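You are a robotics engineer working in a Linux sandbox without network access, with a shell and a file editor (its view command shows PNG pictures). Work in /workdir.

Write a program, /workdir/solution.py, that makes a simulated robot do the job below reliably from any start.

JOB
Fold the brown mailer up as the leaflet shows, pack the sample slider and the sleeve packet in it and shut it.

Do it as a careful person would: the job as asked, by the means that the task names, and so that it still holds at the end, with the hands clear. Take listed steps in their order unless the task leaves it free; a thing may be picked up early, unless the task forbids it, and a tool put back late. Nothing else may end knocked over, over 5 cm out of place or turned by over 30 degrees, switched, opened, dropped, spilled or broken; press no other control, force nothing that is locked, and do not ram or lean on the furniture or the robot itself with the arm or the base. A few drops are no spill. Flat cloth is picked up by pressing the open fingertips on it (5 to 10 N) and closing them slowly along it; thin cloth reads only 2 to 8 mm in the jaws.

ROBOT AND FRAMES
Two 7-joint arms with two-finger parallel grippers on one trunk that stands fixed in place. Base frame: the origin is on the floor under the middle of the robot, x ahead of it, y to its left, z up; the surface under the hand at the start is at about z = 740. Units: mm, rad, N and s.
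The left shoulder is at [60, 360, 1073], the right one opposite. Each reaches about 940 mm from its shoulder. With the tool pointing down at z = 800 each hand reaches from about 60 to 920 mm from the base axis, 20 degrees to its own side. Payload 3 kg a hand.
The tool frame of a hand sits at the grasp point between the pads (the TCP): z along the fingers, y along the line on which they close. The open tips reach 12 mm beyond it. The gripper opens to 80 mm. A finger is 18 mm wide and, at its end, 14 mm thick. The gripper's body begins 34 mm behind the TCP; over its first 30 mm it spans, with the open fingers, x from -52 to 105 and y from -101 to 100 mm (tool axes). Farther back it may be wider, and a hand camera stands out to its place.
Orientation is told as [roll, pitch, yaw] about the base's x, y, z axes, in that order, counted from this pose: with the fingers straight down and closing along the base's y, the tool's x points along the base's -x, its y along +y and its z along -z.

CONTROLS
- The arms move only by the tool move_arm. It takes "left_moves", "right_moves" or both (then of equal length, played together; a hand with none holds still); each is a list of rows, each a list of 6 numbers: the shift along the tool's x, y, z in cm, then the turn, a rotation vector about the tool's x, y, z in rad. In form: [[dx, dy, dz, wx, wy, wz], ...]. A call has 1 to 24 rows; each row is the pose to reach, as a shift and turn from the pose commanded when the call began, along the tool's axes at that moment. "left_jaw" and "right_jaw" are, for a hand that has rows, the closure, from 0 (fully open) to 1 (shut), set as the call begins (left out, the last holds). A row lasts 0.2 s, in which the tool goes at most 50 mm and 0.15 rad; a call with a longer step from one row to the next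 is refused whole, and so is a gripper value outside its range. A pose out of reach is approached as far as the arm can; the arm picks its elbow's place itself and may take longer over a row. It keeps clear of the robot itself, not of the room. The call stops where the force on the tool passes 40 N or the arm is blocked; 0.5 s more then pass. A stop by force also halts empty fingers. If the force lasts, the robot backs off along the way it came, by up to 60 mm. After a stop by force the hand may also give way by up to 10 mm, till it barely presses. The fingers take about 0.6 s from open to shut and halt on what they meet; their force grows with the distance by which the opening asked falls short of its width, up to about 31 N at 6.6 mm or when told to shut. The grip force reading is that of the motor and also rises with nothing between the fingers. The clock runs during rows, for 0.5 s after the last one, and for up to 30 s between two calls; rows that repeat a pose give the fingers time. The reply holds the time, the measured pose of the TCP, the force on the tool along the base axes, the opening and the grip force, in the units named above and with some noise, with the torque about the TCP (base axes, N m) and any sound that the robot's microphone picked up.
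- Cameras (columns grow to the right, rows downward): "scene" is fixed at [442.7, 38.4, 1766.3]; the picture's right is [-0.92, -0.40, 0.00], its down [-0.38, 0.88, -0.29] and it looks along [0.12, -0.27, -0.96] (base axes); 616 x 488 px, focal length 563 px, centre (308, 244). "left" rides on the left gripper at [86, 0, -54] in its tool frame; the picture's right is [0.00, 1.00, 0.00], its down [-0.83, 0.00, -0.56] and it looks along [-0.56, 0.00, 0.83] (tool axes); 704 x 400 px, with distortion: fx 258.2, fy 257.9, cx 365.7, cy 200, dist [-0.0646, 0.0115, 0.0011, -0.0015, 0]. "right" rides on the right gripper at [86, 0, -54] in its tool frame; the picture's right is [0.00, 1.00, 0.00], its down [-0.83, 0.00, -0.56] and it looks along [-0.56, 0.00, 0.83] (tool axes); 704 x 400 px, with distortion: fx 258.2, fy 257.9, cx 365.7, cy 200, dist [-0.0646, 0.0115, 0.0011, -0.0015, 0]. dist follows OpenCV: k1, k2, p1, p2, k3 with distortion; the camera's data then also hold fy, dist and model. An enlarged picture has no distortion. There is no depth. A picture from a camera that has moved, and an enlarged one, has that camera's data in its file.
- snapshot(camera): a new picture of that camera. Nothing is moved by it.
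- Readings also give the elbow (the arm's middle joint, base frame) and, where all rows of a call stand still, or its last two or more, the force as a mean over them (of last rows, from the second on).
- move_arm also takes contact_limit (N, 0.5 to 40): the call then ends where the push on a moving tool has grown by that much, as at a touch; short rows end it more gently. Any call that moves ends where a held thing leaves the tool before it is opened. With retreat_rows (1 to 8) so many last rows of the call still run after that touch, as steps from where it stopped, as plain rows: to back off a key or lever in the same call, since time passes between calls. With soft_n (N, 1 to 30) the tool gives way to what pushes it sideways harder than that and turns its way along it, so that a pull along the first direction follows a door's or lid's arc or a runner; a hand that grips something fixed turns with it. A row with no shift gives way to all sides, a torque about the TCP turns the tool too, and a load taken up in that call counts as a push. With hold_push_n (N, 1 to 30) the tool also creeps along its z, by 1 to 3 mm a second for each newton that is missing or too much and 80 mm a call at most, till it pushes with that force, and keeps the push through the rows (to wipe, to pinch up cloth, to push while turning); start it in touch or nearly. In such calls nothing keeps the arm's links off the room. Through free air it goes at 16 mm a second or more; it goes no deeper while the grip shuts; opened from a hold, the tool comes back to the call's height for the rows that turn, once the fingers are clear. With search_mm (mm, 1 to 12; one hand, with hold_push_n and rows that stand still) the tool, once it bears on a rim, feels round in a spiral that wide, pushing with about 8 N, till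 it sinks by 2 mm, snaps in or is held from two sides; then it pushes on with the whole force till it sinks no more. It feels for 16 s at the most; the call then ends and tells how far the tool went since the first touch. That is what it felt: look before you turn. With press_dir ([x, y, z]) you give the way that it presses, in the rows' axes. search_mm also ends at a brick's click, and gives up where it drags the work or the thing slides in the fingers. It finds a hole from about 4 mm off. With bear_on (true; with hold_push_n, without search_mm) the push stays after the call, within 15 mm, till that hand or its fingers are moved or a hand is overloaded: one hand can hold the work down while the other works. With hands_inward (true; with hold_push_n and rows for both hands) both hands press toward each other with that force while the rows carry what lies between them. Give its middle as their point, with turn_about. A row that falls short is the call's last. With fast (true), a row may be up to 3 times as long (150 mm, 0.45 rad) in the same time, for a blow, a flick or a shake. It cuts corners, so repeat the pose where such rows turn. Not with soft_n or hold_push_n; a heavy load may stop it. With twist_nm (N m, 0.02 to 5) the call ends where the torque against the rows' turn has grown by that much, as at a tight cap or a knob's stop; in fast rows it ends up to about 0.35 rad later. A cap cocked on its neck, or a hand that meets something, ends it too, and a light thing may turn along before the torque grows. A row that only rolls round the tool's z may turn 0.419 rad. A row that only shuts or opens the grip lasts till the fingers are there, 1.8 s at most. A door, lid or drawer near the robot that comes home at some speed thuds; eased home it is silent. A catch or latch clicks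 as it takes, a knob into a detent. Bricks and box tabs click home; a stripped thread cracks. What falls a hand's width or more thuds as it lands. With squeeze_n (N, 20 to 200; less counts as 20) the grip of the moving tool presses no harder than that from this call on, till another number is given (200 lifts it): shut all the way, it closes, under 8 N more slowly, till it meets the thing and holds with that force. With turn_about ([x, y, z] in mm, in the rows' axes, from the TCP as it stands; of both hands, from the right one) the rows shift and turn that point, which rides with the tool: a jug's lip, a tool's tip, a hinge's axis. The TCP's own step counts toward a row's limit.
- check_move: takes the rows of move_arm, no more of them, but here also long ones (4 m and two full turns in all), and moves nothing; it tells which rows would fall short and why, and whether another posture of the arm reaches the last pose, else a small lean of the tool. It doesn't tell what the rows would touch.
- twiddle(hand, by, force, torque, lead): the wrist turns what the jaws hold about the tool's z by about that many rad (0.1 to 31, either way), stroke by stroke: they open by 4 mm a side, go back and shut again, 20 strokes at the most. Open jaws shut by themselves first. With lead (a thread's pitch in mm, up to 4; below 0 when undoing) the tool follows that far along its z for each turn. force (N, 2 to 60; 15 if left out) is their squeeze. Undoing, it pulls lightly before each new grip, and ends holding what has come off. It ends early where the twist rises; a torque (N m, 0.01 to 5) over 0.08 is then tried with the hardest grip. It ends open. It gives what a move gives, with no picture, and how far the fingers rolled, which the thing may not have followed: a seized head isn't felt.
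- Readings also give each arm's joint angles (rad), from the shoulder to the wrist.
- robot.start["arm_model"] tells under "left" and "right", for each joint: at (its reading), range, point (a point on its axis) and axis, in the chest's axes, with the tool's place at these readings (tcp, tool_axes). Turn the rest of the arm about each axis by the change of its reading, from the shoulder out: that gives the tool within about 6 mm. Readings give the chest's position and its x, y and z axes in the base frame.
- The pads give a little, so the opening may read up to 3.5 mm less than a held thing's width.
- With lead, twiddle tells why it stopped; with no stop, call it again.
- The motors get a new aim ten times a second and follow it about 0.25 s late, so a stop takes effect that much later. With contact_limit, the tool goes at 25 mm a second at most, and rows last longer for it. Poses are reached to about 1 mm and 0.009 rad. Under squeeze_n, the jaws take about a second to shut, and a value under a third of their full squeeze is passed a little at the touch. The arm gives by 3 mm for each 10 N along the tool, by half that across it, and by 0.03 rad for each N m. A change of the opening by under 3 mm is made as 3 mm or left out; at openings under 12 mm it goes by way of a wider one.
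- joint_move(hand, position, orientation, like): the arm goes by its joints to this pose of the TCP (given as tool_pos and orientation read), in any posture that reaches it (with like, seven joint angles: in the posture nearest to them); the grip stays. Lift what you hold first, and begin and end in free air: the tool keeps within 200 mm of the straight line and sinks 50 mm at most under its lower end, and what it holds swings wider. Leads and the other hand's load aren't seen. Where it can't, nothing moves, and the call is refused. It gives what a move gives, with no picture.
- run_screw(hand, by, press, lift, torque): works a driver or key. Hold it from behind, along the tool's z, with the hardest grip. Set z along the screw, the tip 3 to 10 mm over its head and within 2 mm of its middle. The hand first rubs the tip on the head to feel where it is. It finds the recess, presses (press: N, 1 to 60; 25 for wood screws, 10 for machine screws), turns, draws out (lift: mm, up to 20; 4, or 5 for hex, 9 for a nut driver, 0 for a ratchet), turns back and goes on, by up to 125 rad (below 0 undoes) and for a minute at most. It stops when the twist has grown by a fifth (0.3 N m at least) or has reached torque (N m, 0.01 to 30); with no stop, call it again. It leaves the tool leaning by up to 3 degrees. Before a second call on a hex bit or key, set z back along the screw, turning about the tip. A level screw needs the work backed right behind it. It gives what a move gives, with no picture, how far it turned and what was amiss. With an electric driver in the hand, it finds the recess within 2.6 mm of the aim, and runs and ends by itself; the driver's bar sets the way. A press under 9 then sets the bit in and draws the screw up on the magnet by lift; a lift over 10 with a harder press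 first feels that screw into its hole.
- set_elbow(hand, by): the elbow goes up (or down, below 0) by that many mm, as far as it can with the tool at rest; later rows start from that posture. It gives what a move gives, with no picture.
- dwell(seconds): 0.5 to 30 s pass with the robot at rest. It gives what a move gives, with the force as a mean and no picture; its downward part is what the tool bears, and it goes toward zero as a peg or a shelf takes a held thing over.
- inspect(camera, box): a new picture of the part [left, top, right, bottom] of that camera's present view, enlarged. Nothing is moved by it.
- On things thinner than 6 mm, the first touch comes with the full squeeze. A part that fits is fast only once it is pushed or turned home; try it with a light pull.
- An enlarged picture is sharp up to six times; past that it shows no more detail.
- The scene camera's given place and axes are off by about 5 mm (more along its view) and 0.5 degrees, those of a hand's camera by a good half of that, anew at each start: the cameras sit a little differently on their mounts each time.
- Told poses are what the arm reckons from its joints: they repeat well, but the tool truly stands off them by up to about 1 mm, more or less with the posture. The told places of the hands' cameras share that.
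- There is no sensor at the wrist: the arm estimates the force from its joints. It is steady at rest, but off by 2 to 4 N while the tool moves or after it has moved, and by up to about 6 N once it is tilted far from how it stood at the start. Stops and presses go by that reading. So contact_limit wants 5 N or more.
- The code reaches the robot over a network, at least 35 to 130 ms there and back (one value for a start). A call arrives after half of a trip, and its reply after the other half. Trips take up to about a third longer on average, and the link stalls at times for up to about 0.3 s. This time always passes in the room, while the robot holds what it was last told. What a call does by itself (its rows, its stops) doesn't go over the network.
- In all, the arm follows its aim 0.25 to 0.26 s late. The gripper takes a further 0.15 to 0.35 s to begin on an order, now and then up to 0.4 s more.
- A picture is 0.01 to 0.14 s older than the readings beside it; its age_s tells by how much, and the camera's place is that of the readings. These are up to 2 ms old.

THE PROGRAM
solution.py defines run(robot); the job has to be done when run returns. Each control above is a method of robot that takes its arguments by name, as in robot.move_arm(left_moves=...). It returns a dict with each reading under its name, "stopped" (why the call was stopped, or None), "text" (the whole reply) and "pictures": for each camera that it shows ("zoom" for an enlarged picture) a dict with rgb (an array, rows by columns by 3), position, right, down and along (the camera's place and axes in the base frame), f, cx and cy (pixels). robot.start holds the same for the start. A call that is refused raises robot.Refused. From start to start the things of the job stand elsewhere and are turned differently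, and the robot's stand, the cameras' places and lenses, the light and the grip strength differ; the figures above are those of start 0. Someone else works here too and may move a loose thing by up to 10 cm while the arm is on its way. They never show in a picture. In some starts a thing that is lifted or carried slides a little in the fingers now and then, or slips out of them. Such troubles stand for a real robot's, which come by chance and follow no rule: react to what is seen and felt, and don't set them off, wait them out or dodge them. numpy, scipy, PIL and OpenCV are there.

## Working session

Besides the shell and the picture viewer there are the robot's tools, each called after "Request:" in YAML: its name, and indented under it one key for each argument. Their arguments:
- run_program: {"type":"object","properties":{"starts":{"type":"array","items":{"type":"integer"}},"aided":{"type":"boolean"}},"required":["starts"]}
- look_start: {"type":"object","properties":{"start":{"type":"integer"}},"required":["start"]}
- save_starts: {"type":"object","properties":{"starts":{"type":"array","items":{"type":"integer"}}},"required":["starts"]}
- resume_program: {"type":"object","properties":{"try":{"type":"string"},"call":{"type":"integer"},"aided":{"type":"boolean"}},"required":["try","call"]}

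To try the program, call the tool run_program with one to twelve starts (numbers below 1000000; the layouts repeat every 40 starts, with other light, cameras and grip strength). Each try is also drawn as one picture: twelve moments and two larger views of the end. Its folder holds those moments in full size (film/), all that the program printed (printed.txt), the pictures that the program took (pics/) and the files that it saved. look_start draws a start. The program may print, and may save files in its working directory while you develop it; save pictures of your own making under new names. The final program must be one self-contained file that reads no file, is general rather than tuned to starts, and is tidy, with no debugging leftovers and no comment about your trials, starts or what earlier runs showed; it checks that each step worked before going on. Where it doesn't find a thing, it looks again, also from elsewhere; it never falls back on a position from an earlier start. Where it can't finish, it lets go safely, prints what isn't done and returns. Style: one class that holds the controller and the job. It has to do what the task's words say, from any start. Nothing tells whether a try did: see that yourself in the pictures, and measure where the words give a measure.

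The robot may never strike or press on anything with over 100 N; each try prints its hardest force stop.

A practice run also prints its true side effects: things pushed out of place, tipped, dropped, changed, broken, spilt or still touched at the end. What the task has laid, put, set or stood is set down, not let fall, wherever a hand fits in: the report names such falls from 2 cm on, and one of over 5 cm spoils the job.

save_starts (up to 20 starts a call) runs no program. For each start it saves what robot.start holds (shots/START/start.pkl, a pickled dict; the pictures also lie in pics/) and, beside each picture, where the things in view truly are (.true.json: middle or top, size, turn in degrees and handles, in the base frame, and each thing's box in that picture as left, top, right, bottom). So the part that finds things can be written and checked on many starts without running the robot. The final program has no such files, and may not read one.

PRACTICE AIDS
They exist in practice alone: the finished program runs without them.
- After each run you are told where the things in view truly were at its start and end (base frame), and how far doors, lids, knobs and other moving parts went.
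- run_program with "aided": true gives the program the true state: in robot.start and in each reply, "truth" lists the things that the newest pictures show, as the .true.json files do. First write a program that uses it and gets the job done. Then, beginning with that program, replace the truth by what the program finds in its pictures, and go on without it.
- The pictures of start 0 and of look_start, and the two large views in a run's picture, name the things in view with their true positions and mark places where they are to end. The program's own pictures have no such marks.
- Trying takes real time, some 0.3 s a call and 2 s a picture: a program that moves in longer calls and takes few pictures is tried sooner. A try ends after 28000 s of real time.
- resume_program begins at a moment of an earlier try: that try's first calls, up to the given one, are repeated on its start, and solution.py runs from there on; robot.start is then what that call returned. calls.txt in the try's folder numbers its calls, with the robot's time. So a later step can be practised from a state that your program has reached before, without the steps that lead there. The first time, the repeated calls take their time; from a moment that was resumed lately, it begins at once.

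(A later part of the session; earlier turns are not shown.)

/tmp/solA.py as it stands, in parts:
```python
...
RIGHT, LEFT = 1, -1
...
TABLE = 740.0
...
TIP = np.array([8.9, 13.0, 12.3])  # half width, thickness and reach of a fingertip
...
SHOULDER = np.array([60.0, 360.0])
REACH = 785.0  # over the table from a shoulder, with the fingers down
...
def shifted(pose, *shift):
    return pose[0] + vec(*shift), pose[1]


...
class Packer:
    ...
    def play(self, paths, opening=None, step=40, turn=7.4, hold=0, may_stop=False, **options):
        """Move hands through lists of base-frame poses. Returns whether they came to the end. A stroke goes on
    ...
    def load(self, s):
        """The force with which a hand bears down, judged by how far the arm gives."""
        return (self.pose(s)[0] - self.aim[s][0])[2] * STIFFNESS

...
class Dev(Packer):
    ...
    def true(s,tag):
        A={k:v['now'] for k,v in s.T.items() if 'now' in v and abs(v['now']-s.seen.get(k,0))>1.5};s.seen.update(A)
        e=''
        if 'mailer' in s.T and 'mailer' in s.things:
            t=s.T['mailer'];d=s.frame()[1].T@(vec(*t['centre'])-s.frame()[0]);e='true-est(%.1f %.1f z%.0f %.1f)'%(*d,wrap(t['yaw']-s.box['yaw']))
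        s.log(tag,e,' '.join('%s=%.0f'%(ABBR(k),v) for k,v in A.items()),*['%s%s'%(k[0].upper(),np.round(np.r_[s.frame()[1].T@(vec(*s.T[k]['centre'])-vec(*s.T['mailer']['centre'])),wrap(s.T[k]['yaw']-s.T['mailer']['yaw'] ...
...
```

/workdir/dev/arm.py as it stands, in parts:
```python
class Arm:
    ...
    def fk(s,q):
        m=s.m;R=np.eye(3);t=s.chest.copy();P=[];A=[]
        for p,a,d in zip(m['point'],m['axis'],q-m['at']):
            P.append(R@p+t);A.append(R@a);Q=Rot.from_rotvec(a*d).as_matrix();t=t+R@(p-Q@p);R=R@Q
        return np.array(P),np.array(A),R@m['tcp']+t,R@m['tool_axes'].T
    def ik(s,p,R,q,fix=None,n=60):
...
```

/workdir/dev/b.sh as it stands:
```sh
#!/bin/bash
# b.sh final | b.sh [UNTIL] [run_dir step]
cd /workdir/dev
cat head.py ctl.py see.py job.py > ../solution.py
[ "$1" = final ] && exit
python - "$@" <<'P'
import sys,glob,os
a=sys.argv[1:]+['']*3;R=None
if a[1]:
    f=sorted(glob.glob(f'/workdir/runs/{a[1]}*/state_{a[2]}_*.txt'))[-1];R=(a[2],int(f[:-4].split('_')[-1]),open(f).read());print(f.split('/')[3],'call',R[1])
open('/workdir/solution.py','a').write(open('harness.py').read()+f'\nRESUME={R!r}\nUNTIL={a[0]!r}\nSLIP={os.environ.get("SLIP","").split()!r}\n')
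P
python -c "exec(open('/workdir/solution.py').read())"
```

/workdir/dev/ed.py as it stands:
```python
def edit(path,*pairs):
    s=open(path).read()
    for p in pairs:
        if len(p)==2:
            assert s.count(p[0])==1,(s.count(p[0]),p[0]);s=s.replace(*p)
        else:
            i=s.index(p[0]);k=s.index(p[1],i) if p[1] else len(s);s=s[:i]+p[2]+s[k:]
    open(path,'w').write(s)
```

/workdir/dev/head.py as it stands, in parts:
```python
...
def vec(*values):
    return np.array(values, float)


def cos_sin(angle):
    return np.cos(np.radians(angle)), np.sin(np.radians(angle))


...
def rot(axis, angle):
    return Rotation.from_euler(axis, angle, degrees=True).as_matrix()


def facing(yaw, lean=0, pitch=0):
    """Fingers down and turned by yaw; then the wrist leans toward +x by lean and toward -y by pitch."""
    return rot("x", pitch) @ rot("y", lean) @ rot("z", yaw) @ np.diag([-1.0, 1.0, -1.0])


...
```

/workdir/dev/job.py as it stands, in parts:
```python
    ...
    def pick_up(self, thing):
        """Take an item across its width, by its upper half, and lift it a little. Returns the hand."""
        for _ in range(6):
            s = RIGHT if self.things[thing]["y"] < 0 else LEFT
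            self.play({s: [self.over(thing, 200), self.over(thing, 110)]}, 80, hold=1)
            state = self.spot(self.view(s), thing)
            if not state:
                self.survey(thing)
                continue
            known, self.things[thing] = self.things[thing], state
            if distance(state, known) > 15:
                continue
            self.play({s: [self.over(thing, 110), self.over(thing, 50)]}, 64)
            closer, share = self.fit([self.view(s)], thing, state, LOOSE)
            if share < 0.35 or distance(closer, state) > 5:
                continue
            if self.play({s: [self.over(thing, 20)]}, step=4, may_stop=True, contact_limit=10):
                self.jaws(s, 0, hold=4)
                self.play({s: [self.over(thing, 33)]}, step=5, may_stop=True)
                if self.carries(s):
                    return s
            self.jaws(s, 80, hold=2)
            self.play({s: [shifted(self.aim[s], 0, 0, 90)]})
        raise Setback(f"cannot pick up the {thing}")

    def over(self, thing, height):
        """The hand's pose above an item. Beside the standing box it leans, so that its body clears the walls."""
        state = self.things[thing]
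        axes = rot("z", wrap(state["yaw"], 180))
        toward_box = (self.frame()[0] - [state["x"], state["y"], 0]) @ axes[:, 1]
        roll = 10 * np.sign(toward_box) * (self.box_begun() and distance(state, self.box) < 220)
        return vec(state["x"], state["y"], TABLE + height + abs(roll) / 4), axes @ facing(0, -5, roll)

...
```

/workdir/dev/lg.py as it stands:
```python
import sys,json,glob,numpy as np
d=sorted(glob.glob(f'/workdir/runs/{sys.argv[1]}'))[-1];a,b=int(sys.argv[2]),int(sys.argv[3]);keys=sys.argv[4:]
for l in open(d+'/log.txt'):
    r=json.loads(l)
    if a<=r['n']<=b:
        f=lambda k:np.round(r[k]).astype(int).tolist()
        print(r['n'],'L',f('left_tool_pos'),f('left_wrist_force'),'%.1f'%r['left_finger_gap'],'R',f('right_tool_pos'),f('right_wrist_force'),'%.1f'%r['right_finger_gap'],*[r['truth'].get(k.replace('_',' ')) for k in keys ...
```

```bash
cd /workdir/dev; cat see.py; cat harness.py; python lg.py 091_start78 320 340 packet
```

```text
    # Seeing

    def view(self, s):
        """A new picture from one hand's camera."""
        picture = self.keep(self.robot.snapshot(camera=HAND[s]))["pictures"][HAND[s]]
        return dict(picture, hand=s, axes=np.column_stack([picture[k] for k in ("right", "down", "along")]))

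    def camera(self, view, mount=None):
        """Place and axes of a view's camera, corrected for how it sits on its mount and how its arm tilts."""
        mount = self.mount[view["hand"]] if mount is None else mount
        return (view["position"] + view["axes"] @ mount[:3],
                rot("xy", mount[6:]) @ view["axes"] @ rot("xyz", mount[3:6]))

    def project(self, view, points, mount=None):
        place, axes = self.camera(view, mount)
        local = (points - place) @ axes
        x, y = np.moveaxis(np.clip(local[..., :2] / np.maximum(local[..., 2:], 1), -2, 2), -1, 0)
        k1, k2, p1, p2, k3 = view["dist"]
        r2 = x * x + y * y
        gain = 1 + r2 * (k1 + r2 * (k2 + r2 * k3))
        return np.stack([view["cx"] + view["f"] * (x * gain + 2 * p1 * x * y + p2 * (r2 + 2 * x * x)),
                         view["cy"] + view["fy"] * (y * gain + p1 * (r2 + 2 * y * y) + 2 * p2 * x * y)], -1) - 0.5

    @staticmethod
    def sample(image, pixels, outside=0.0):
        pixels = pixels.astype(np.float32)
        return cv2.remap(image, pixels[..., 0], pixels[..., 1], cv2.INTER_LINEAR, borderValue=[outside] * 3)

    def from_above(self, view, image, xs, ys, height=0.0):
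        """The image laid out on a level grid of base x (rows) and y (columns)."""
        grid = np.stack(np.meshgrid(xs, ys, [TABLE + height], indexing="ij"), -1)[:, :, 0]
        return self.sample(image, self.project(view, grid))

    def colour(self, view, thing):
        """How strongly each pixel shows the colour of a thing; the table gives 0 in light and shade."""
        if thing not in view:
            r, g, b = np.moveaxis(view["rgb"].astype(np.float32) * self.balance[view["hand"]], -1, 0)
            if thing == "mailer":
                strength = r - b
            elif thing == "slider":
                strength = b - np.maximum(r, g)
            else:
                scale = view["f"] / (view["position"][2] - TABLE)
                around = ndimage.percentile_filter(g[4::8, 4::8], 60, int(22 * scale) + 1)
                white = np.minimum(g, 1.25 * np.minimum(r, b)) - 1.1 * cv2.resize(around, g.shape[::-1])
                strength = np.maximum(white, 0) + 2 * np.maximum(g - np.maximum(r, b) - 3, 0)
                strength = ndimage.grey_closing(strength, int(7 * scale) | 1)
            view[thing] = np.maximum(strength, 0).astype(np.float32)
        return view[thing]

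    def presence(self, view, thing):
        """Near 1 on a thing and near 0 elsewhere."""
        level = view["rgb"].astype(np.float32) @ self.balance[view["hand"]] + 90
        return np.clip(cv2.GaussianBlur(self.colour(view, thing) / level, (0, 0), 0.8) * 12 - 0.5, 0, 1)

    @staticmethod
    def placed(thing, state):
        """Rotation and shift that take each panel from its flat outline to the base frame."""
        panels, _, height = LOOKS[thing]
        frames = {}
        for name, (parent, point, direction, _) in panels.items():
            if parent is None:
                frames[name] = rot("z", state["yaw"]), vec(state["x"], state["y"], TABLE + height)
                continue
            turn = Rotation.from_rotvec(vec(*direction, 0) * np.radians(state.get(name, 0))).as_matrix()
            axes, shift = frames[parent]
            frames[name] = axes @ turn, shift + axes @ (vec(*point, 0) - turn @ vec(*point, 0))
        return np.array([f[0] for f in frames.values()]), np.array([f[1] for f in frames.values()])

    def silhouette(self, view, thing, state):
        """The part of the picture that the thing covers, at twice the picture's size."""
        panels, thickness, _ = LOOKS[thing]
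        mask = np.zeros((2 * view["rgb"].shape[0], 2 * view["rgb"].shape[1]), np.float32)
        for panel, axes, shift in zip(panels.values(), *self.placed(thing, state)):
            ring = rim(panel[3])[3]
            for depth in np.linspace(-0.5, 0.5, 5) * thickness:
                pixels = self.project(view, (ring + [0, 0, depth]) @ axes.T + shift)
                cv2.fillPoly(mask, [np.round(pixels * 16).astype(np.int32)], 1, shift=3)
        return mask

    def outline(self, view, thing, state):
        """Points on the thing's silhouette: their panel, place on it, place in the room, pixel,
        outward direction in the picture and the width in pixels of the cut edge that shows there."""
        panels, thickness, _ = LOOKS[thing]
        eye = self.camera(view)[0]
        mask = self.silhouette(view, thing, state)
        parts = []
        for index, (panel, axes, shift) in enumerate(zip(panels.values(), *self.placed(thing, state))):
            points, along, outward, _ = rim(panel[3])
            to_eye = (eye - shift) @ axes - points
            cut = (outward * to_eye).sum(1) > 0
            points[:, 2] = np.sign(to_eye[:, 2]) * thickness / 2 * ~cut
            world = points @ axes.T + shift
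            pixel = self.project(view, world)
            normal = (self.project(view, world + along @ axes.T) - pixel) @ [[0, 1], [-1, 0]]
            normal /= np.linalg.norm(normal, axis=1, keepdims=True) + 1e-9
            normal *= np.sign(((self.project(view, world + outward @ axes.T) - pixel) * normal).sum(1))[:, None]
            width = cut * np.abs(((self.project(view, world + axes[:, 2] * thickness) - pixel) * normal).sum(1))
            parts.append((np.full(len(points), index), points, world, pixel, normal, width))
        index, points, world, pixel, normal, width = map(np.concatenate, zip(*parts))
        offsets = (width[:, None] / 2 + [2, 4, 1]) * [1, 1, -1]
        covered = self.sample(mask, 2 * (pixel[:, None] + normal[:, None] * offsets[..., None]), 0.5)
        keep = (covered[:, :2].max(1) < 0.1) & (covered[:, 2] > 0.9)
        return index[keep], points[keep], world[keep], pixel[keep], normal[keep], width[keep]

    def edges(self, view, thing, state, reach):
        """Pair silhouette points with the places within reach (pixels) where the thing's colour ends."""
        index, points, _, pixel, normal, width = self.outline(view, thing, state)
        if not len(index):
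            return index, points, pixel, normal, width, 0
        steps = np.arange(-reach - 2.5, reach + 2.6, 0.5)
        profile = self.sample(cv2.GaussianBlur(self.colour(view, thing), (0, 0), 0.6),
                              pixel[:, None] + normal[:, None] * steps[:, None], np.nan)
        slope = profile[:, :-2] - profile[:, 2:]
        before, here, after = slope[:, 3:-5], slope[:, 4:-4], slope[:, 5:-3]
        inside, beyond = profile[:, :-10], profile[:, 10:]
        valid = (here >= before) & (here > after) & (inside - beyond > 12) & (beyond < 0.5 * inside)
        score = np.where(valid, here * (1 - beyond / (inside + 1)) ** 2, 0)
        found = np.flatnonzero(score.max(1) > 0)
        best = found, score.argmax(1)[found]
        offset = steps[5:-5][best[1]] + 0.25 * (before - after)[best] / (before - 2 * here + after)[best]
        return (index[found], points[found], pixel[found] + normal[found] * offset[:, None], normal[found],
                width[found], len(index))

    def fit(self, views, thing, guess, spread, calibrate=False, reaches=(10, 6, 4, 3)):
        """Adjust the entries of a state that are named in spread (and the camera mounts, if asked) until
        the silhouettes lie on the pictures' edges. Returns the state and the share of points that agree."""
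        names = list(spread)
        hands = sorted({view["hand"] for view in views}) if calibrate else []
        prior = np.r_[[guess.get(name, 0) for name in names], np.zeros(len(MOUNT) * len(hands))]
        sigma = np.r_[list(spread.values()), np.tile(MOUNT, len(hands))]
        values = np.concatenate([prior[:len(names)]] + [self.mount[s] for s in hands])

        def unpack(values):
            mounts = values[len(names):].reshape(-1, len(MOUNT))
            return dict(guess, **dict(zip(names, values))), dict(zip(hands, mounts))

        def residuals(values):
            state, mounts = unpack(values)
            axes, shifts = self.placed(thing, state)
            misses = []
            for view, (index, points, pixel, normal, _, _) in zip(views, pairs):
                world = np.einsum("nij,nj->ni", axes[index], points) + shifts[index]
                misses.append(((self.project(view, world, mounts.get(view["hand"])) - pixel) * normal).sum(1))
            return np.concatenate(misses)

        for reach in reaches:
            pairs = [self.edges(view, thing, unpack(values)[0], reach) for view in views]
            noise = np.hypot(reach / 6, np.concatenate([pair[4] for pair in pairs]) / 2)
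            for _ in range(5):
                miss = residuals(values)
                slopes = np.column_stack([(residuals(values + d) - miss) * 100 for d in np.eye(len(values)) / 100])
                weighted = slopes.T * (0.02 if calibrate else 0.2) / (noise ** 2 + miss ** 2)
                values = values - np.linalg.solve(weighted @ slopes + np.diag(sigma ** -2.0),
                                                  weighted @ miss + (values - prior) / sigma ** 2)
            self.mount.update(unpack(values)[1])
        agree = np.sum(np.abs(residuals(values)) < 3 * noise)
        return unpack(values)[0], agree / max(sum(pair[5] for pair in pairs), 20)

    def search(self, view, thing, guess, span, turn, band):
        """The state within span and turn of the guess that has the most of the thing's colour a band's
        width inside its silhouette and the least outside."""
        _, _, world, pixel, normal, _ = self.outline(view, thing, guess)
        if not len(world):
            return guess
        place, axes = self.camera(view)
        chosen = slice(None, None, len(world) // 120 + 1)
        middle = vec(guess["x"], guess["y"], 0)
        rays = (world - place)[chosen]
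        across = normal[chosen] @ axes[:, :2].T
        across -= rays * ((across * rays).sum(1) / (rays * rays).sum(1))[:, None]
        across *= band / np.linalg.norm(across, axis=1, keepdims=True)
        if np.ptp(world[:, 2]) < 20:
            across -= rays * across[:, 2:] / rays[:, 2:]
        points = np.r_[world[chosen] - across, world[chosen] + across] - middle
        steps = np.arange(-span, span + 1e-3, 0.7 * band)
        shifts = np.stack(np.meshgrid(steps, steps, [0]), -1).reshape(-1, 3) + middle
        image = self.presence(view, thing)
        best = -np.inf, guess
        for yaw in np.arange(-turn, turn + 1e-3, 50 * band / np.linalg.norm(points[:, :2], axis=1).max()):
            seen = self.sample(image, self.project(view, points @ rot("z", yaw).T + shifts[:, None]))
            scores = seen @ np.repeat([1, -1], len(rays))
            if scores.max() > best[0]:
                x, y, _ = shifts[scores.argmax()]
                best = scores.max(), dict(guess, x=x, y=y, yaw=wrap(guess["yaw"] + yaw))
        return best[1]

    def spot(self, view, thing):
        """Look all over the table for a thing that lies flat; None if it does not show."""
        xs, ys = np.arange(self.edge - 150, self.edge + 440, 2.0), np.arange(-750, 750, 2.0)
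        image = self.from_above(view, self.presence(view, thing), xs, ys, LOOKS[thing][2])
        _, _, stats, middles = cv2.connectedComponentsWithStats((image > 0.3).astype(np.uint8))
        area, span, turn, band = (1e5, 90, 180, 18) if thing == "mailer" else (3800, 20, 90, 7)
        misfit = np.abs(np.log(4 * stats[1:, cv2.CC_STAT_AREA] / area))
        for blob in np.argsort(misfit)[:min(6, np.sum(misfit < 1.5))] + 1:
            guess = dict(x=xs[int(middles[blob, 1])], y=ys[int(middles[blob, 0])], yaw=0.0)
            state, share = self.fit([view], thing, self.search(view, thing, guess, span, turn, band), LOOSE)
            if share > 0.6 and (thing != "packet" or self.striped(view, state)):
                return state
        return None

    def striped(self, view, state):
        """Whether one long edge of a would-be packet is green and the other white."""
        axes, shift = (frames[0] for frames in self.placed("packet", state))
        grid = np.stack(np.meshgrid(np.arange(-30, 31, 3), [-17.5, 17.5], [0]), -1)[:, :, 0]
        rgb = self.sample(view["rgb"], self.project(view, grid @ axes.T + shift)) * self.balance[view["hand"]]
        return np.ptp(np.median((rgb[..., 1] - rgb[..., 0]) / (rgb[..., 1] + 20), 1)) > 0.07

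    def sticks_out(self, views, state, fold, angle):
        """How much card shows where it would only be if one fold stood at another angle, from 0 to 1."""
        seen = []
        for view in views:
            expected = ndimage.maximum_filter(self.silhouette(view, "mailer", state), 15)
            beyond = self.silhouette(view, "mailer", dict(state, **{fold: angle})) > expected
            muted = 4.0 * view["rgb"][..., 2] > view["rgb"][..., 0]
            seen.append((self.presence(view, "mailer") * muted)[beyond[::2, ::2]])
        return np.concatenate(seen).sum() / (sum(map(len, seen)) + 30)

    def read_table(self, views):
        """Find the table's front edge and take each camera's white balance from the grey top."""
        xs, ys = np.arange(240, 600, 1.0), np.arange(-420, 421, 6.0)
        rises = []
        for view in views:
            grey = self.from_above(view, view["rgb"].astype(np.float32).mean(2), xs, ys)
            rises.append(grey[6:] - grey[:-6])
        self.edge = xs[3 + np.median(np.hstack(rises), 1).argmax()]
        for view in views:
            top = self.from_above(view, view["rgb"], np.arange(15, 400, 6.0) + self.edge, ys).reshape(-1, 3) + 1.0
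            self.balance[view["hand"]] = np.median(top[:, 1:2] / top, 0).astype(np.float32)


# ---- development harness
import pickle, traceback, base64, zlib
SHORT=lambda k:k.replace('brown mailer ','').replace('wall top','top').replace(' wall','').replace(' flap','').replace('lid wing','wing').replace('brown ','').replace('sample ','').replace('sleeve ','')
ABBR=lambda k:k.replace('right ','R').replace('left ','L').replace('front ear','fe').replace('back ear','be')
class Counting:
    def __init__(s,r,n): s.r=r;s.n=n;s.start=r.start;s.Refused=r.Refused
    def __getattr__(s,k):
        def f(**a):
            out=getattr(s.r,k)(**a);s.n+=1;return out
        return f
class Dev(Packer):
    def __init__(s,robot,n=0):
        s.T={};s.grip=0;s.seen={};s.saved=[];super().__init__(Counting(robot,n));s.keep(dict(robot.start,text=''))
    def log(s,*a): open('dev.txt','a').write('#%d t%.0f '%(s.robot.n,s.readings['time'])+' '.join(map(str,a))+'\n')
    def keep(s,r):
        super().keep(r)
        for t in r.get('truth') or []: s.T[SHORT(t['name'])]=dict(t,at=s.readings['time'])
        s.grip=max(s.grip,r.get('right_gripper_force',0))
        if 'left_elbow' in r: open('log.txt','a').write(json.dumps(dict({k:r[k] for k in r if k.startswith(('left_','right_','time'))},n=s.robot.n,truth={SHORT(t['name']):t.get('now',t.get('centre',[])+[t.get('yaw')]) for t in r.get('truth') or []}))+'\n')
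        for l in r['text'].split('\n'):
            if l.startswith(('stopped','heard')) or 'short by' in l: s.log('  !',l[:170])
        return r
    def true(s,tag):
        A={k:v['now'] for k,v in s.T.items() if 'now' in v and abs(v['now']-s.seen.get(k,0))>1.5};s.seen.update(A)
        e=''
        if 'mailer' in s.T and 'mailer' in s.things:
            t=s.T['mailer'];d=s.frame()[1].T@(vec(*t['centre'])-s.frame()[0]);e='true-est(%.1f %.1f z%.0f %.1f)'%(*d,wrap(t['yaw']-s.box['yaw']))
        s.log(tag,e,' '.join('%s=%.0f'%(ABBR(k),v) for k,v in A.items()),*['%s%s'%(k[0].upper(),np.round(np.r_[s.frame()[1].T@(vec(*s.T[k]['centre'])-vec(*s.T['mailer']['centre'])),wrap(s.T[k]['yaw']-s.T['mailer']['yaw'],180)]).astype(int).tolist()) for k in ITEMS if k in s.T and tag.startswith(('pack','clear','shut'))])
    def view(s,h):
        v=super().view(h);s.saved.append(dict(view={k:x for k,x in v.items() if k!='rgb'},n=s.robot.n,truth=dict(s.T),state=dict(s.things.get('mailer',{})),mount=dict(s.mount),balance=dict(s.balance),edge=s.edge,holder=s.holder));pickle.dump(s.saved,open('views.pkl','wb'));return v
    def fit(s,*a,**k):
        r=super().fit(*a,**k);s.share=r[1]
        if sys._getframe(1).f_code.co_name=='pick_up': s.log('    closer %.2f %.1f'%(r[1],distance(r[0],a[2])))
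        return r
    def sticks_out(s,*a):
        r=super().sticks_out(*a)
        if r>0.15 or 'front ear' in a[2]: s.log('    sticks',a[2],'%.2f'%r)
        return r
    def inspect(s,*a,**k):
        r=super().inspect(*a,**k)
        s.note=' '.join('%s~%.0f(%s)'%(ABBR(n),v,'%.0f'%s.T[n]['now'] if n in s.T else '?') for n,v in s.box.items() if n not in LOOSE and (n.replace(' ','_') in k or (n in s.T and abs(v-s.T[n]['now'])>4)))+' sh%.2f'%s.share;return r
    def glance(s,h):
        r=super().glance(h);s.true('    glance %s %.2f'%(r,s.share));return r
    def attempt(s,step,*a):
        def g(*a):
            try: return step(*a)
            except Exception as e: s.true('RETRY %r at %s'%(e,TB(e)));raise
        return super().attempt(g,*a)
    def lose(s):
        h,s.holder=s.holder,None;a=s.aim[h];s.jaws(h,40,hold=3);s.play({h:[shifted(a,0,0,70)]},step=10);s.jaws(h,0,hold=4);s.holder=h;s.true('LOST')
    def dump(s,name):
        open('state_%s_%d.txt'%(name,s.robot.n),'w').write(base64.b64encode(zlib.compress(pickle.dumps({k:v for k,v in vars(s).items() if k not in('robot','readings','saved','T')}))).decode())
import json,sys
TB=lambda e:' > '.join('%s:%d'%(t.name,t.lineno) for t in traceback.extract_tb(e.__traceback__) if t.name not in('g','run','f','attempt'))
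def _wrap(name):
    f=getattr(Dev,name)
    def g(s,*a,**k):
        r=f(s,*a,**k);s.true(name+' '+' '.join(str(x) for x in a if isinstance(x,(int,str))));return r
    g.__name__=name;setattr(Dev,name,g)
for _n in 'herd pick_up'.split(): _wrap(_n)
NAME=lambda st:st[1].__name__+({1:'R',-1:'L'}.get(st[2],st[2]) if len(st)>2 else '')
def run(robot):
    c=Dev(robot,RESUME[1] if RESUME else 0);steps=c.steps();c.note=''
    if RESUME:
        vars(c).update(pickle.loads(zlib.decompress(base64.b64decode(RESUME[2]))));steps=steps[[NAME(f) for f in steps].index(RESUME[0]):]
    try:
        for f in steps:
            c.dump(NAME(f))
            if NAME(f) in SLIP: c.lose()
            c.attempt(*f[1:]);c.true(NAME(f)+' '+c.note);c.note=''
            if NAME(f)==UNTIL: break
        print('OK');c.log('OK grip',c.grip,'edge',c.edge)
    except Exception as e:
        m='FAILED %r at %s'%(e,TB(e));c.true(m+' grip %.0f'%c.grip);print(m[:200])
320 L [501, 250, 880] [0, 0, 0] 52.5 R [520, -290, 960] [-2, 1, -2] 79.9 [855.0, -139.0, 749.0, -37.0]
321 L [501, 250, 880] [1, -1, 1] 52.5 R [440, -179, 1090] [-1, 0, -2] 79.9 [855.0, -139.0, 749.0, -37.0]
322 L [501, 250, 880] [1, -1, 1] 52.5 R [441, -178, 1090] [-2, 0, -2] 79.9 [855.0, -139.0, 749.0, -37.0]
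324 L [520, 291, 960] [2, -1, 0] 52.5 R [441, -178, 1090] [-1, 0, -2] 79.9 [855.0, -139.0, 749.0, -37.0]
325 L [441, 180, 1090] [1, 0, 1] 52.5 R [441, -178, 1090] [-2, 0, -2] 79.9 [855.0, -139.0, 749.0, -37.0]
326 L [441, 180, 1090] [1, 0, 1] 79.9 R [441, -178, 1090] [-2, 0, -2] 79.9 [855.0, -139.0, 749.0, -37.0]
328 L [441, 180, 1090] [2, -1, 1] 79.9 R [846, -139, 943] [0, 0, -1] 79.9 [855.0, -139.0, 749.0, -37.0]
329 L [441, 180, 1090] [1, -1, 1] 79.9 R [846, -139, 943] [0, -1, -1] 79.9 [855.0, -139.0, 749.0, -37.0]
330 L [441, 180, 1090] [1, -1, 1] 79.9 R [846, -139, 943] [0, -1, -1] 79.9 [855.0, -139.0, 749.0, -37.0]
331 L [441, 179, 1090] [1, -1, 1] 79.9 R [520, -290, 959] [0, 0, 0] 79.9 [855.0, -139.0, 749.0, -37.0]
332 L [441, 180, 1090] [2, 0, 3] 79.9 R [440, -179, 1090] [-1, 1, -1] 79.9 [855.0, -139.0, 749.0, -37.0]
333 L [441, 180, 1090] [2, 0, 3] 79.9 R [441, -179, 1090] [-1, 1, -1] 79.9 [855.0, -139.0, 749.0, -37.0]
335 L [520, 291, 960] [0, -1, 1] 79.9 R [440, -179, 1090] [-2, 1, -2] 79.9 [855.0, -139.0, 749.0, -37.0]
336 L [441, 179, 1090] [2, -1, 0] 79.9 R [441, -178, 1090] [-2, 1, -2] 79.9 [855.0, -139.0, 749.0, -37.0]
337 L [441, 179, 1090] [1, -1, 0] 79.9 R [441, -179, 1090] [-2, 0, -2] 79.9 [855.0, -139.0, 749.0, -37.0]
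339 L [441, 179, 1090] [1, -1, 0] 79.9 R [846, -138, 942] [-1, 0, 0] 79.9 [855.0, -139.0, 749.0, -37.0]
340 L [441, 179, 1090] [1, -1, 0] 79.9 R [846, -138, 943] [-1, 0, 0] 79.9 [855.0, -139.0, 749.0, -37.0]
```

```bash
cd /workdir/dev; cat arm.py; ls ../shots | wc -l; python - <<'E'
import json,glob,numpy as np
rows=[]
for d in sorted(glob.glob('/workdir/shots/*'),key=lambda d:int(d.split('/')[-1])):
    T={}
    for f in glob.glob(d+'/pics/*.true.json'):
        j=json.load(open(f)); j=j if isinstance(j,list) else j.get('things',j)
        for t in j: T[t['name']]=t
    o=[]
    for k,t in T.items():
        if 'slider' in k or 'packet' in k:
            c=t.get('centre') or t.get('middle'); o.append((k[-6:],round(c[0]),round(c[1]),round(np.hypot(c[0]-60,abs(c[1])-360))))
    print(d.split('/')[-1],o)
E
```

```text
class Arm:
    def __init__(s,model,chest):
        s.m={k:np.array(v,float) for k,v in model.items()};s.chest=np.array(chest,float)
    def fk(s,q):
        m=s.m;R=np.eye(3);t=s.chest.copy();P=[];A=[]
        for p,a,d in zip(m['point'],m['axis'],q-m['at']):
            P.append(R@p+t);A.append(R@a);Q=Rot.from_rotvec(a*d).as_matrix();t=t+R@(p-Q@p);R=R@Q
        return np.array(P),np.array(A),R@m['tcp']+t,R@m['tool_axes'].T
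    def ik(s,p,R,q,fix=None,n=60):
        q=np.array(q,float);lo,hi=s.m['range'].T
        for _ in range(n):
            P,A,t,T=s.fk(q);e=np.r_[(p-t)/300,Rot.from_matrix(R@T.T).as_rotvec()]
            if np.abs(e).max()<1e-3: return q
            J=np.vstack([np.cross(A,t-P).T/300,A.T])
            if fix is not None: J[:,fix]=0
            d=J.T@np.linalg.solve(J@J.T+1e-3*np.eye(6),e);q=np.clip(q+d*min(1,.4/np.abs(d).max()),lo,hi)
        return None
40
0 [('slider', 597, 146, 578), ('packet', 521, -442, 468)]
1 [('slider', 496, 214, 460), ('packet', 485, -307, 428)]
2 [('slider', 558, 264, 507), ('packet', 632, -302, 575)]
3 [('slider', 486, 279, 434), ('packet', 628, -354, 568)]
4 [('slider', 673, 302, 616), ('packet', 749, -396, 690)]
5 [('slider', 541, 364, 481), ('packet', 634, -273, 581)]
6 [('slider', 631, 370, 571), ('packet', 674, -159, 646)]
7 [('slider', 623, 380, 563), ('packet', 427, -248, 384)]
8 [('slider', 577, 348, 517), ('packet', 644, -448, 591)]
9 [('slider', 735, 148, 708), ('packet', 730, -462, 678)]
10 [('slider', 610, 168, 583), ('packet', 494, -410, 437)]
11 [('slider', 454, 284, 401), ('packet', 708, -349, 648)]
12 [('slider', 728, 445, 673), ('packet', 585, -235, 540)]
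13 [('slider', 583, 310, 525), ('packet', 414, -359, 354)]
14 [('slider', 452, 288, 399), ('packet', 609, -337, 549)]
15 [('slider', 719, 275, 664), ('packet', 538, -444, 485)]
16 [('slider', 838, 354, 778), ('packet', 606, -300, 549)]
17 [('slider', 752, 159, 721), ('packet', 688, -312, 630)]
18 [('slider', 506, 357, 446), ('packet', 514, -287, 460)]
19 [('slider', 704, 226, 658), ('packet', 563, -329, 504)]
20 [('slider', 704, 323, 645), ('packet', 491, -214, 455)]
21 [('slider', 658, 209, 617), ('packet', 459, -354, 399)]
22 [('slider', 589, 154, 568), ('packet', 526, -429, 471)]
23 [('slider', 603, 332, 544), ('packet', 409, -205, 382)]
24 [('slider', 354, 345, 294), ('packet', 625, -344, 565)]
25 [('slider', 519, 128, 514), ('packet', 710, -425, 653)]
26 [('slider', 571, 285, 516), ('packet', 681, -280, 626)]
27 [('slider', 643, 282, 588), ('packet', 437, -466, 392)]
28 [('slider', 462, 168, 445), ('packet', 481, -377, 421)]
29 [('slider', 526, 282, 472), ('packet', 671, -377, 611)]
30 [('slider', 696, 232, 649), ('packet', 465, -323, 407)]
31 [('slider', 502, 412, 445), ('packet', 712, -256, 660)]
32 [('slider', 587, 191, 553), ('packet', 578, -285, 523)]
33 [('slider', 539, 181, 511), ('packet', 627, -508, 586)]
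34 [('slider', 520, 292, 465), ('packet', 500, -381, 441)]
35 [('slider', 660, 336, 600), ('packet', 604, -437, 549)]
36 [('slider', 490, 164, 473), ('packet', 549, -454, 498)]
37 [('slider', 745, 424, 688), ('packet', 687, -331, 628)]
38 [('slider', 653, 378, 593), ('packet', 777, -148, 748)]
39 [('slider', 437, 263, 389), ('packet', 516, -312, 459)]
```

```bash
cd /workdir/runs; cat 091_start78/dev.txt | head -60 | cut -c1-220; grep -n "" 091_start78/calls.txt | sed -n 26,36p | cut -c1-200
```

```text
#20 t37 calibrate  true-est(2.5 -3.7 z1 -0.6) 
#27 t56     closer 0.05 4.2
#30 t61   ! right hand out of reach, approached as far as the arm can: row 3 (row 3: the arm is stretched; short by 14.0 mm and 0.0 rad)
#30 t61 RETRY Setback('a pose is out of reach') at raise_front:860 > lay_out:835 > <genexpr>:835 > clear_away:702 > pick_up:634 > play:217 true-est(0.5 -0.2 z1 -0.5) 
#32 t64   ! right hand out of reach, approached as far as the arm can: row 4 (row 4: the arm is stretched; short by 7.0 mm and 0.0 rad)
#55 t100 herd 0 true-est(-124.8 -52.5 z2 -56.3) 
#77 t133 herd 0 true-est(-58.6 43.4 z2 -76.1) 
#106 t188 raise_front front~0(-0) sh0.99 true-est(1.8 1.1 z2 0.1) front=89
#127 t237 raise_back back~68(69) sh0.75 true-est(-0.3 0.2 z2 -0.1) back=69
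#136 t261     sticks left front ear 0.11
#147 t292 fold_earsL Lbe~91(91) sh0.75 true-est(0.2 1.2 z1 -0.1) Lfe=90 Lbe=91
#171 t340     sticks right front ear 0.00
#182 t372 fold_earsR Rbe~91(92) sh0.74 true-est(0.3 -0.6 z2 -0.3) Rbe=92 Rfe=88 front=84
#196 t397 raise_sideR Router~46(46) sh0.75 true-est(0.7 -0.8 z2 -0.3) Router=46
#223 t451   ! heard: click, click
#237 t472 roll_sideR Lbe~91(85) sh0.69 true-est(0.6 -1.4 z2 -0.3) Rbe=90 back=88 Rtop=88 Router=90 Rinner=91 Lbe=85 front=90
#266 t524 raise_sideL Louter~47(47) sh0.74 true-est(-0.7 0.4 z2 -0.4) Louter=47 Lbe=90
#282 t555   ! heard: click, click
#295 t577 roll_sideL  sh0.70 true-est(-1.4 0.3 z2 -0.2) Linner=91 Ltop=88 Louter=90
#305 t592 let_go  sh0.96 true-est(-0.6 -0.1 z1 -0.2) 
#309 t598     closer 0.84 0.4
#312 t604 pick_up slider true-est(-0.6 -0.1 z1 -0.2) 
#315 t608     glance True 0.99 true-est(-0.6 -0.1 z1 -0.2) 
#327 t630 packslider  sh0.98 true-est(-0.6 0.1 z1 -0.2)  S[-33, 3, 11, -90] P[147, 332, 8, 52]
#328 t635   ! right hand out of reach, approached as far as the arm can: row 14 (row 14: the arm is stretched; short by 13.0 mm and 0.035 rad)
#328 t635 RETRY Setback('a pose is out of reach') at pack:739 > pick_up:634 > play:217 true-est(-0.6 0.1 z1 -0.2) 
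#339 t655   ! right hand out of reach, approached as far as the arm can: row 14 (row 14: the arm is stretched; short by 12.0 mm and 0.035 rad)
#339 t655 RETRY Setback('a pose is out of reach') at pack:739 > pick_up:634 > play:217 true-est(-0.6 -0.2 z1 -0.2) 
#350 t677   ! right hand out of reach, approached as far as the arm can: row 14 (row 14: the arm is stretched; short by 12.0 mm and 0.035 rad)
#350 t677 RETRY Setback('a pose is out of reach') at pack:739 > pick_up:634 > play:217 true-est(-0.5 0.0 z1 -0.2) 
#361 t698   ! right hand out of reach, approached as far as the arm can: row 14 (row 14: the arm is stretched; short by 12.0 mm and 0.035 rad)
#361 t698 RETRY Setback('a pose is out of reach') at pack:739 > pick_up:634 > play:217 true-est(-0.6 -0.1 z1 -0.2) 
#372 t720   ! right hand out of reach, approached as far as the arm can: row 14 (row 14: the arm is stretched; short by 12.0 mm and 0.035 rad)
#372 t720 RETRY Setback('a pose is out of reach') at pack:739 > pick_up:634 > play:217 true-est(-0.5 -0.1 z1 -0.1) 
#372 t720 FAILED Setback('a pose is out of reach') at pack:739 > pick_up:634 > play:217 grip 24 true-est(-0.5 -0.1 z1 -0.1) 
26:26 55.9 s move_arm
27:27 56.0 s snapshot
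28:28 58.6 s move_arm
29:29 58.8 s snapshot
30:30 61.0 s move_arm
31:31 62.6 s move_arm
32:32 64.2 s move_arm
33:33 65.8 s move_arm
34:34 70.4 s move_arm
35:35 70.5 s snapshot
36:36 70.7 s snapshot
```

```bash
cd /workdir/dev; cat > t16.py <<'E'
import pickle,numpy as np
from scipy.spatial.transform import Rotation as Rot
exec(open('head.py').read().split('class Packer')[0]);exec(open('arm.py').read())
S=pickle.load(open('/workdir/shots/38/start.pkl','rb'))
print({k:(v if k!='left' and k!='right' else list(v.keys()) if isinstance(v,dict) else type(v)) for k,v in S['arm_model'].items()})
A=Arm(S['arm_model']['right'],S['chest position'])
q0=np.array(S['right_joint angles'])
P,Ax,t,T=A.fk(q0);print(np.round(P));print(np.round(Ax,2));print(t);print(A.m['range'])
for lean in (0,10,20,30):
  o=[]
  for z in (760,790,850,940):
    q=q0.copy();best=0
    for r in range(600,1100,4):
        d=vec(*cos_sin(15));R=rot('z',15)@rot('y',-lean)@rot('z',-15-37)@facing(0)
        n=A.ik(vec(*(vec(60,-360)+r*d),z),R,q,n=200)
        if n is None: break
        q=n;best=r
    o.append(best)
  print(lean,o)
E
python t16.py
```

```text
{'left': ['at', 'range', 'point', 'axis', 'slides', 'tcp', 'tool_axes'], 'right': ['at', 'range', 'point', 'axis', 'slides', 'tcp', 'tool_axes']}
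[[  60. -360. 1073.]
 [  60. -360. 1073.]
 [  16. -377. 1386.]
 [  89. -340. 1398.]
 [ 419. -174. 1264.]
 [ 419. -174. 1264.]
 [ 498. -135. 1157.]]
[[ 0.    0.    1.  ]
 [-0.36  0.93  0.  ]
 [-0.14 -0.05  0.99]
 [-0.45  0.89 -0.01]
 [ 0.76  0.38 -0.53]
 [-0.44  0.9   0.  ]
 [-0.01 -0.   -1.  ]]
[ 497.1544056  -135.24542904 1056.85679879]
[[-2.86234  2.86234]
 [-1.72788  1.72788]
 [-2.86234  2.86234]
 [ 0.10472  3.03687]
 [-2.86234  2.86234]
 [-0.57596  3.12414]
 [-3.64774  2.07694]]
0 [796, 800, 804, 800]
10 [828, 836, 840, 840]
20 [856, 860, 868, 872]
30 [876, 884, 892, 896]
```

```bash
cd /workdir/dev; python - <<'E'
from ed import edit
edit('job.py',
('''            s = RIGHT if self.things[thing]["y"] < 0 else LEFT
            self.play({s: [self.over(thing, 200), self.over(thing, 110)]}, 80, hold=1)
''','''            s = RIGHT if self.things[thing]["y"] < 0 else LEFT
            self.draw_near(s, thing)
            self.play({s: [self.over(thing, 200), self.over(thing, 110)]}, 80, hold=1)
'''),
('''    def over(self, thing, height):
''','''    def draw_near(self, s, thing):
        """If an item lies too far off for an upright hand, slide it closer under a leaning fingertip."""
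        def at(radius, height):
            return vec(*shoulder + radius * way / far, TABLE + height + np.abs(axes[2]) @ TIP), axes

        state, shoulder = self.things[thing], SHOULDER * [1, -s]
        way = vec(state["x"], state["y"]) - shoulder
        far, near = np.linalg.norm(way), REACH - 30
        if far < REACH:
            return
        axes = rot("z", np.degrees(np.arctan2(way[1], way[0]))) @ facing(0, -min((far - REACH) / 2.6 + 3, 32))
        self.play({s: [at(near, 200), at(far - 6, 110), at(far - 6, 28)]}, 0, may_stop=True)
        if self.play({s: [at(far - 6, 15.5)]}, step=2.5, may_stop=True):
            self.play({s: [at(near - 6, 15.5)]}, step=10, may_stop=True)
        self.play({s: [shifted(self.aim[s], 0, 0, 60)]}, may_stop=True)
        state.update(zip("xy", at(near, 0)[0]))

    def over(self, thing, height):
'''))
E
./b.sh packpacket 091_start78 packpacket
```

```text
091_start78 call 327
```

Request:
resume_program:
  try: "091_start78"
  call: 327
  aided: true

```text
start 78: the program ran to its end; ended at 679 s after 26 calls; force stops 0; side effects: none; picture: runs/092_start78/film.png
truly, at the start (base frame, mm): brown mailer middle [619.0, 68.0, 741.0], turned 43.0 degrees; sample slider middle [654.0, 378.0, 749.0], turned 166.0 degrees; brown mailer inside top [616.0, 71.0, 743.0], turned 43.0 degrees; sleeve packet middle [777.0, -148.0, 749.0], turned -39.0 degrees; brown mailer left inner wall middle [477.0, -65.0, 741.0], turned to 0.0 degrees (shut 90.0, open 0.0); brown mailer right lid wing middle [579.0, 264.0, 741.0], turned to 0.0 degrees (shut 90.0, open 0.0); brown mailer left wall top middle [502.0, -41.0, 741.0], turned to 0.0 degrees (shut 90.0, open 0.0); brown mailer left front ear middle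 [594.0, -71.0, 741.0], turned to -0.0 degrees (shut 90.0, open 0.0); brown mailer right back ear middle [644.0, 207.0, 741.0], turned to 0.0 degrees (shut 90.0, open 0.0); brown mailer left outer wall middle [528.0, -17.0, 741.0], turned to -0.0 degrees (shut 90.0, open 0.0); brown mailer lid middle [503.0, 192.0, 741.0], turned to -0.0 degrees (shut 90.0, open 0.0); brown mailer tuck flap middle [448.0, 250.0, 741.0], turned to -0.0 degrees (shut 90.0, open 0.0); brown mailer back wall middle [560.0, 131.0, 741.0], turned to -0.0 degrees (shut 90.0, open 0.0); brown mailer right wall top middle [735.0, 178.0, 741.0], turned to 0.0 degrees (shut 90.0, open 0.0); brown mailer right outer wall middle [710.0, 154.0, 741.0], turned to -0.0 degrees (shut 90.0, open 0.0); brown mailer right inner wall middle [760.0, 201.0, 741.0], turned to 0.0 degrees (shut 90.0, open 0.0)
truly, at the end (base frame, mm): brown mailer middle [520.0, -1.0, 741.0], turned -89.0 degrees; sample slider middle [522.0, 34.0, 752.0], turned -179.0 degrees; brown mailer inside top [524.0, -1.0, 743.0], turned -89.0 degrees; sleeve packet middle [523.0, -35.0, 752.0], turned 1.0 degrees; brown mailer tuck flap middle [576.0, 1.0, 937.0], turned to 0.1 degrees (shut 90.0, open 0.0); brown mailer left lid wing middle [572.0, 106.0, 857.0], turned to 0.2 degrees (shut 90.0, open 0.0); brown mailer right lid wing middle [578.0, -104.0, 857.0], turned to -1.2 degrees (shut 90.0, open 0.0); brown mailer left wall top middle [518.0, 90.0, 805.0], turned to 88.4 degrees (shut 90.0, open 0.0); brown mailer right wall top middle [522.0, -91.0, 805.0], turned to 88.3 degrees (shut 90.0, open 0.0); brown mailer lid middle [575.0, 1.0, 857.0], turned to -0.1 degrees (shut 90.0, open 0.0); brown mailer left outer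 wall middle [518.0, 93.0, 773.0], turned to 89.6 degrees (shut 90.0, open 0.0); brown mailer right outer wall middle [522.0, -94.0, 773.0], turned to 89.6 degrees (shut 90.0, open 0.0); brown mailer left inner wall middle [518.0, 86.0, 774.0], turned to 91.0 degrees (shut 90.0, open 0.0); brown mailer right inner wall middle [522.0, -87.0, 774.0], turned to 91.0 degrees (shut 90.0, open 0.0); brown mailer front wall middle [466.0, -2.0, 773.0], turned to 90.3 degrees (shut 90.0, open 0.0); brown mailer back wall middle [574.0, 1.0, 773.0], turned to 89.5 degrees (shut 90.0, open 0.0)
truly, parts that move: brown mailer left inner wall turns from 90 (shut) to 0 (open) degrees: 0 at the start, 0 to 110 on the way, 91 at the end; brown mailer right lid wing turns from 90 (shut) to 0 (open) degrees: 0 at the start, -1.4 to 1.2 on the way, -1.2 at the end; brown mailer left wall top turns from 90 (shut) to 0 (open) degrees: 0 at the start, 0 to 99.2 on the way, 88.4 at the end; brown mailer left front ear turns from 90 (shut) to 0 (open) degrees: -0 at the start, -0 to 159 on the way, 89.5 at the end; brown mailer right back ear turns from 90 (shut) to 0 (open) degrees: 0 at the start, -0.2 to 160 on the way, 89.5 at the end; brown mailer left outer wall turns from 90 (shut) to 0 (open) degrees: -0 at the start, -0.1 to 90.4 on the way, 89.6 at the end; brown mailer lid turns from 90 (shut) to 0 (open) degrees: -0 at the start, -0.7 to 1.2 on the way, -0.1 at the end; brown mailer tuck flap turns from 90 (shut) to 0 (open) degrees: -0 at the start, -0 to 0.1 on the way, 0.1 at the end
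OK
```

```bash
cd /workdir/dev; cat ../runs/092_start78/dev.txt | cut -c1-200; python lg.py 092_start78 327 345 packet
```

```text
#335 t644     closer 0.62 0.6
#338 t650 pick_up packet true-est(-0.6 0.1 z1 -0.2) 
#341 t656     glance True 0.98 true-est(-0.6 0.1 z1 -0.2) 
#353 t678 packpacket  sh0.97 true-est(-0.0 -0.2 z1 -0.2)  S[-35, 3, 11, -90] P[34, 2, 11, -90]
#353 t678 OK grip 23.7 edge 437.0
327 L [441, 180, 1090] [1, 0, 1] 79.9 R [441, -178, 1090] [-2, 0, -2] 79.9 [855.0, -139.0, 749.0, -37.0]
328 L [441, 180, 1090] [2, -2, -1] 79.9 R [852, -139, 783] [-1, 0, 0] 0.0 [855.0, -139.0, 749.0, -37.0]
329 L [441, 180, 1090] [2, -2, -1] 79.9 R [853, -139, 774] [-2, -1, 4] 0.0 [856.0, -139.0, 749.0, -37.0]
330 L [441, 180, 1090] [2, -2, -1] 79.9 R [783, -159, 774] [1, 0, 4] 0.0 [786.0, -159.0, 749.0, -37.0]
331 L [441, 180, 1090] [2, -3, -2] 79.9 R [782, -159, 830] [-1, -1, -1] 0.0 [785.0, -159.0, 749.0, -37.0]
332 L [441, 180, 1090] [1, -1, 1] 79.9 R [787, -157, 850] [0, 1, 0] 79.4 [785.0, -159.0, 749.0, -37.0]
334 L [441, 180, 1090] [0, 0, 1] 79.9 R [785, -159, 790] [0, 1, 0] 64.4 [785.0, -159.0, 749.0, -37.0]
336 L [441, 180, 1090] [0, 0, 1] 79.9 R [785, -159, 760] [0, 0, 0] 64.4 [785.0, -159.0, 749.0, -37.0]
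337 L [441, 180, 1090] [0, 0, 1] 79.9 R [785, -159, 760] [0, 0, 0] 43.4 [785.0, -159.0, 750.0, -37.0]
338 L [441, 180, 1090] [0, 0, 1] 79.9 R [785, -159, 773] [1, 0, -2] 43.3 [785.0, -160.0, 763.0, -37.0]
339 L [441, 180, 1090] [0, -1, 0] 79.9 R [788, -283, 772] [0, 0, 0] 43.3 [787.0, -284.0, 762.0, -37.0]
340 L [441, 180, 1090] [1, -1, 1] 79.9 R [513, -250, 770] [1, 0, 0] 43.3 [512.0, -251.0, 760.0, 0.0]
342 L [441, 180, 1090] [-1, -1, 1] 79.9 R [522, -33, 835] [-1, 0, -2] 43.3 [522.0, -34.0, 825.0, 0.0]
343 L [441, 180, 1090] [-1, -1, 1] 79.9 R [523, -33, 775] [0, 0, -1] 43.3 [522.0, -34.0, 765.0, 0.0]
344 L [441, 180, 1090] [-1, -1, 1] 79.9 R [523, -33, 775] [0, 0, 0] 52.4 [523.0, -35.0, 752.0, 1.0]
345 L [441, 180, 1090] [0, -1, 2] 79.9 R [511, -250, 880] [0, 0, 0] 52.4 [523.0, -35.0, 752.0, 1.0]
```

```bash
cd /workdir/dev; mkdir -p bak5; cp head.py ctl.py see.py job.py bak5/; ./b.sh final; cd ..; python -c "import solution"; awk 'length>120' solution.py | wc -l; grep -n "truth\|open(\|pickle\|print(" solution.py; python -m pyflakes solution.py 2>&1 | head; tail -8 solution.py
```

```text
0
1280:                print(f"Trying again: {setback}.")
1288:            print("The mailer is folded, packed and shut.")
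1293:            print(f"Stopped: {trouble}. Not done: {', '.join(step[0] for step in steps)}.")
python3.13: No module named pyflakes
            self.holder = None
            for s in HAND:
                self.back_off(s)
            print(f"Stopped: {trouble}. Not done: {', '.join(step[0] for step in steps)}.")


def run(robot):
    Packer(robot).run()
```

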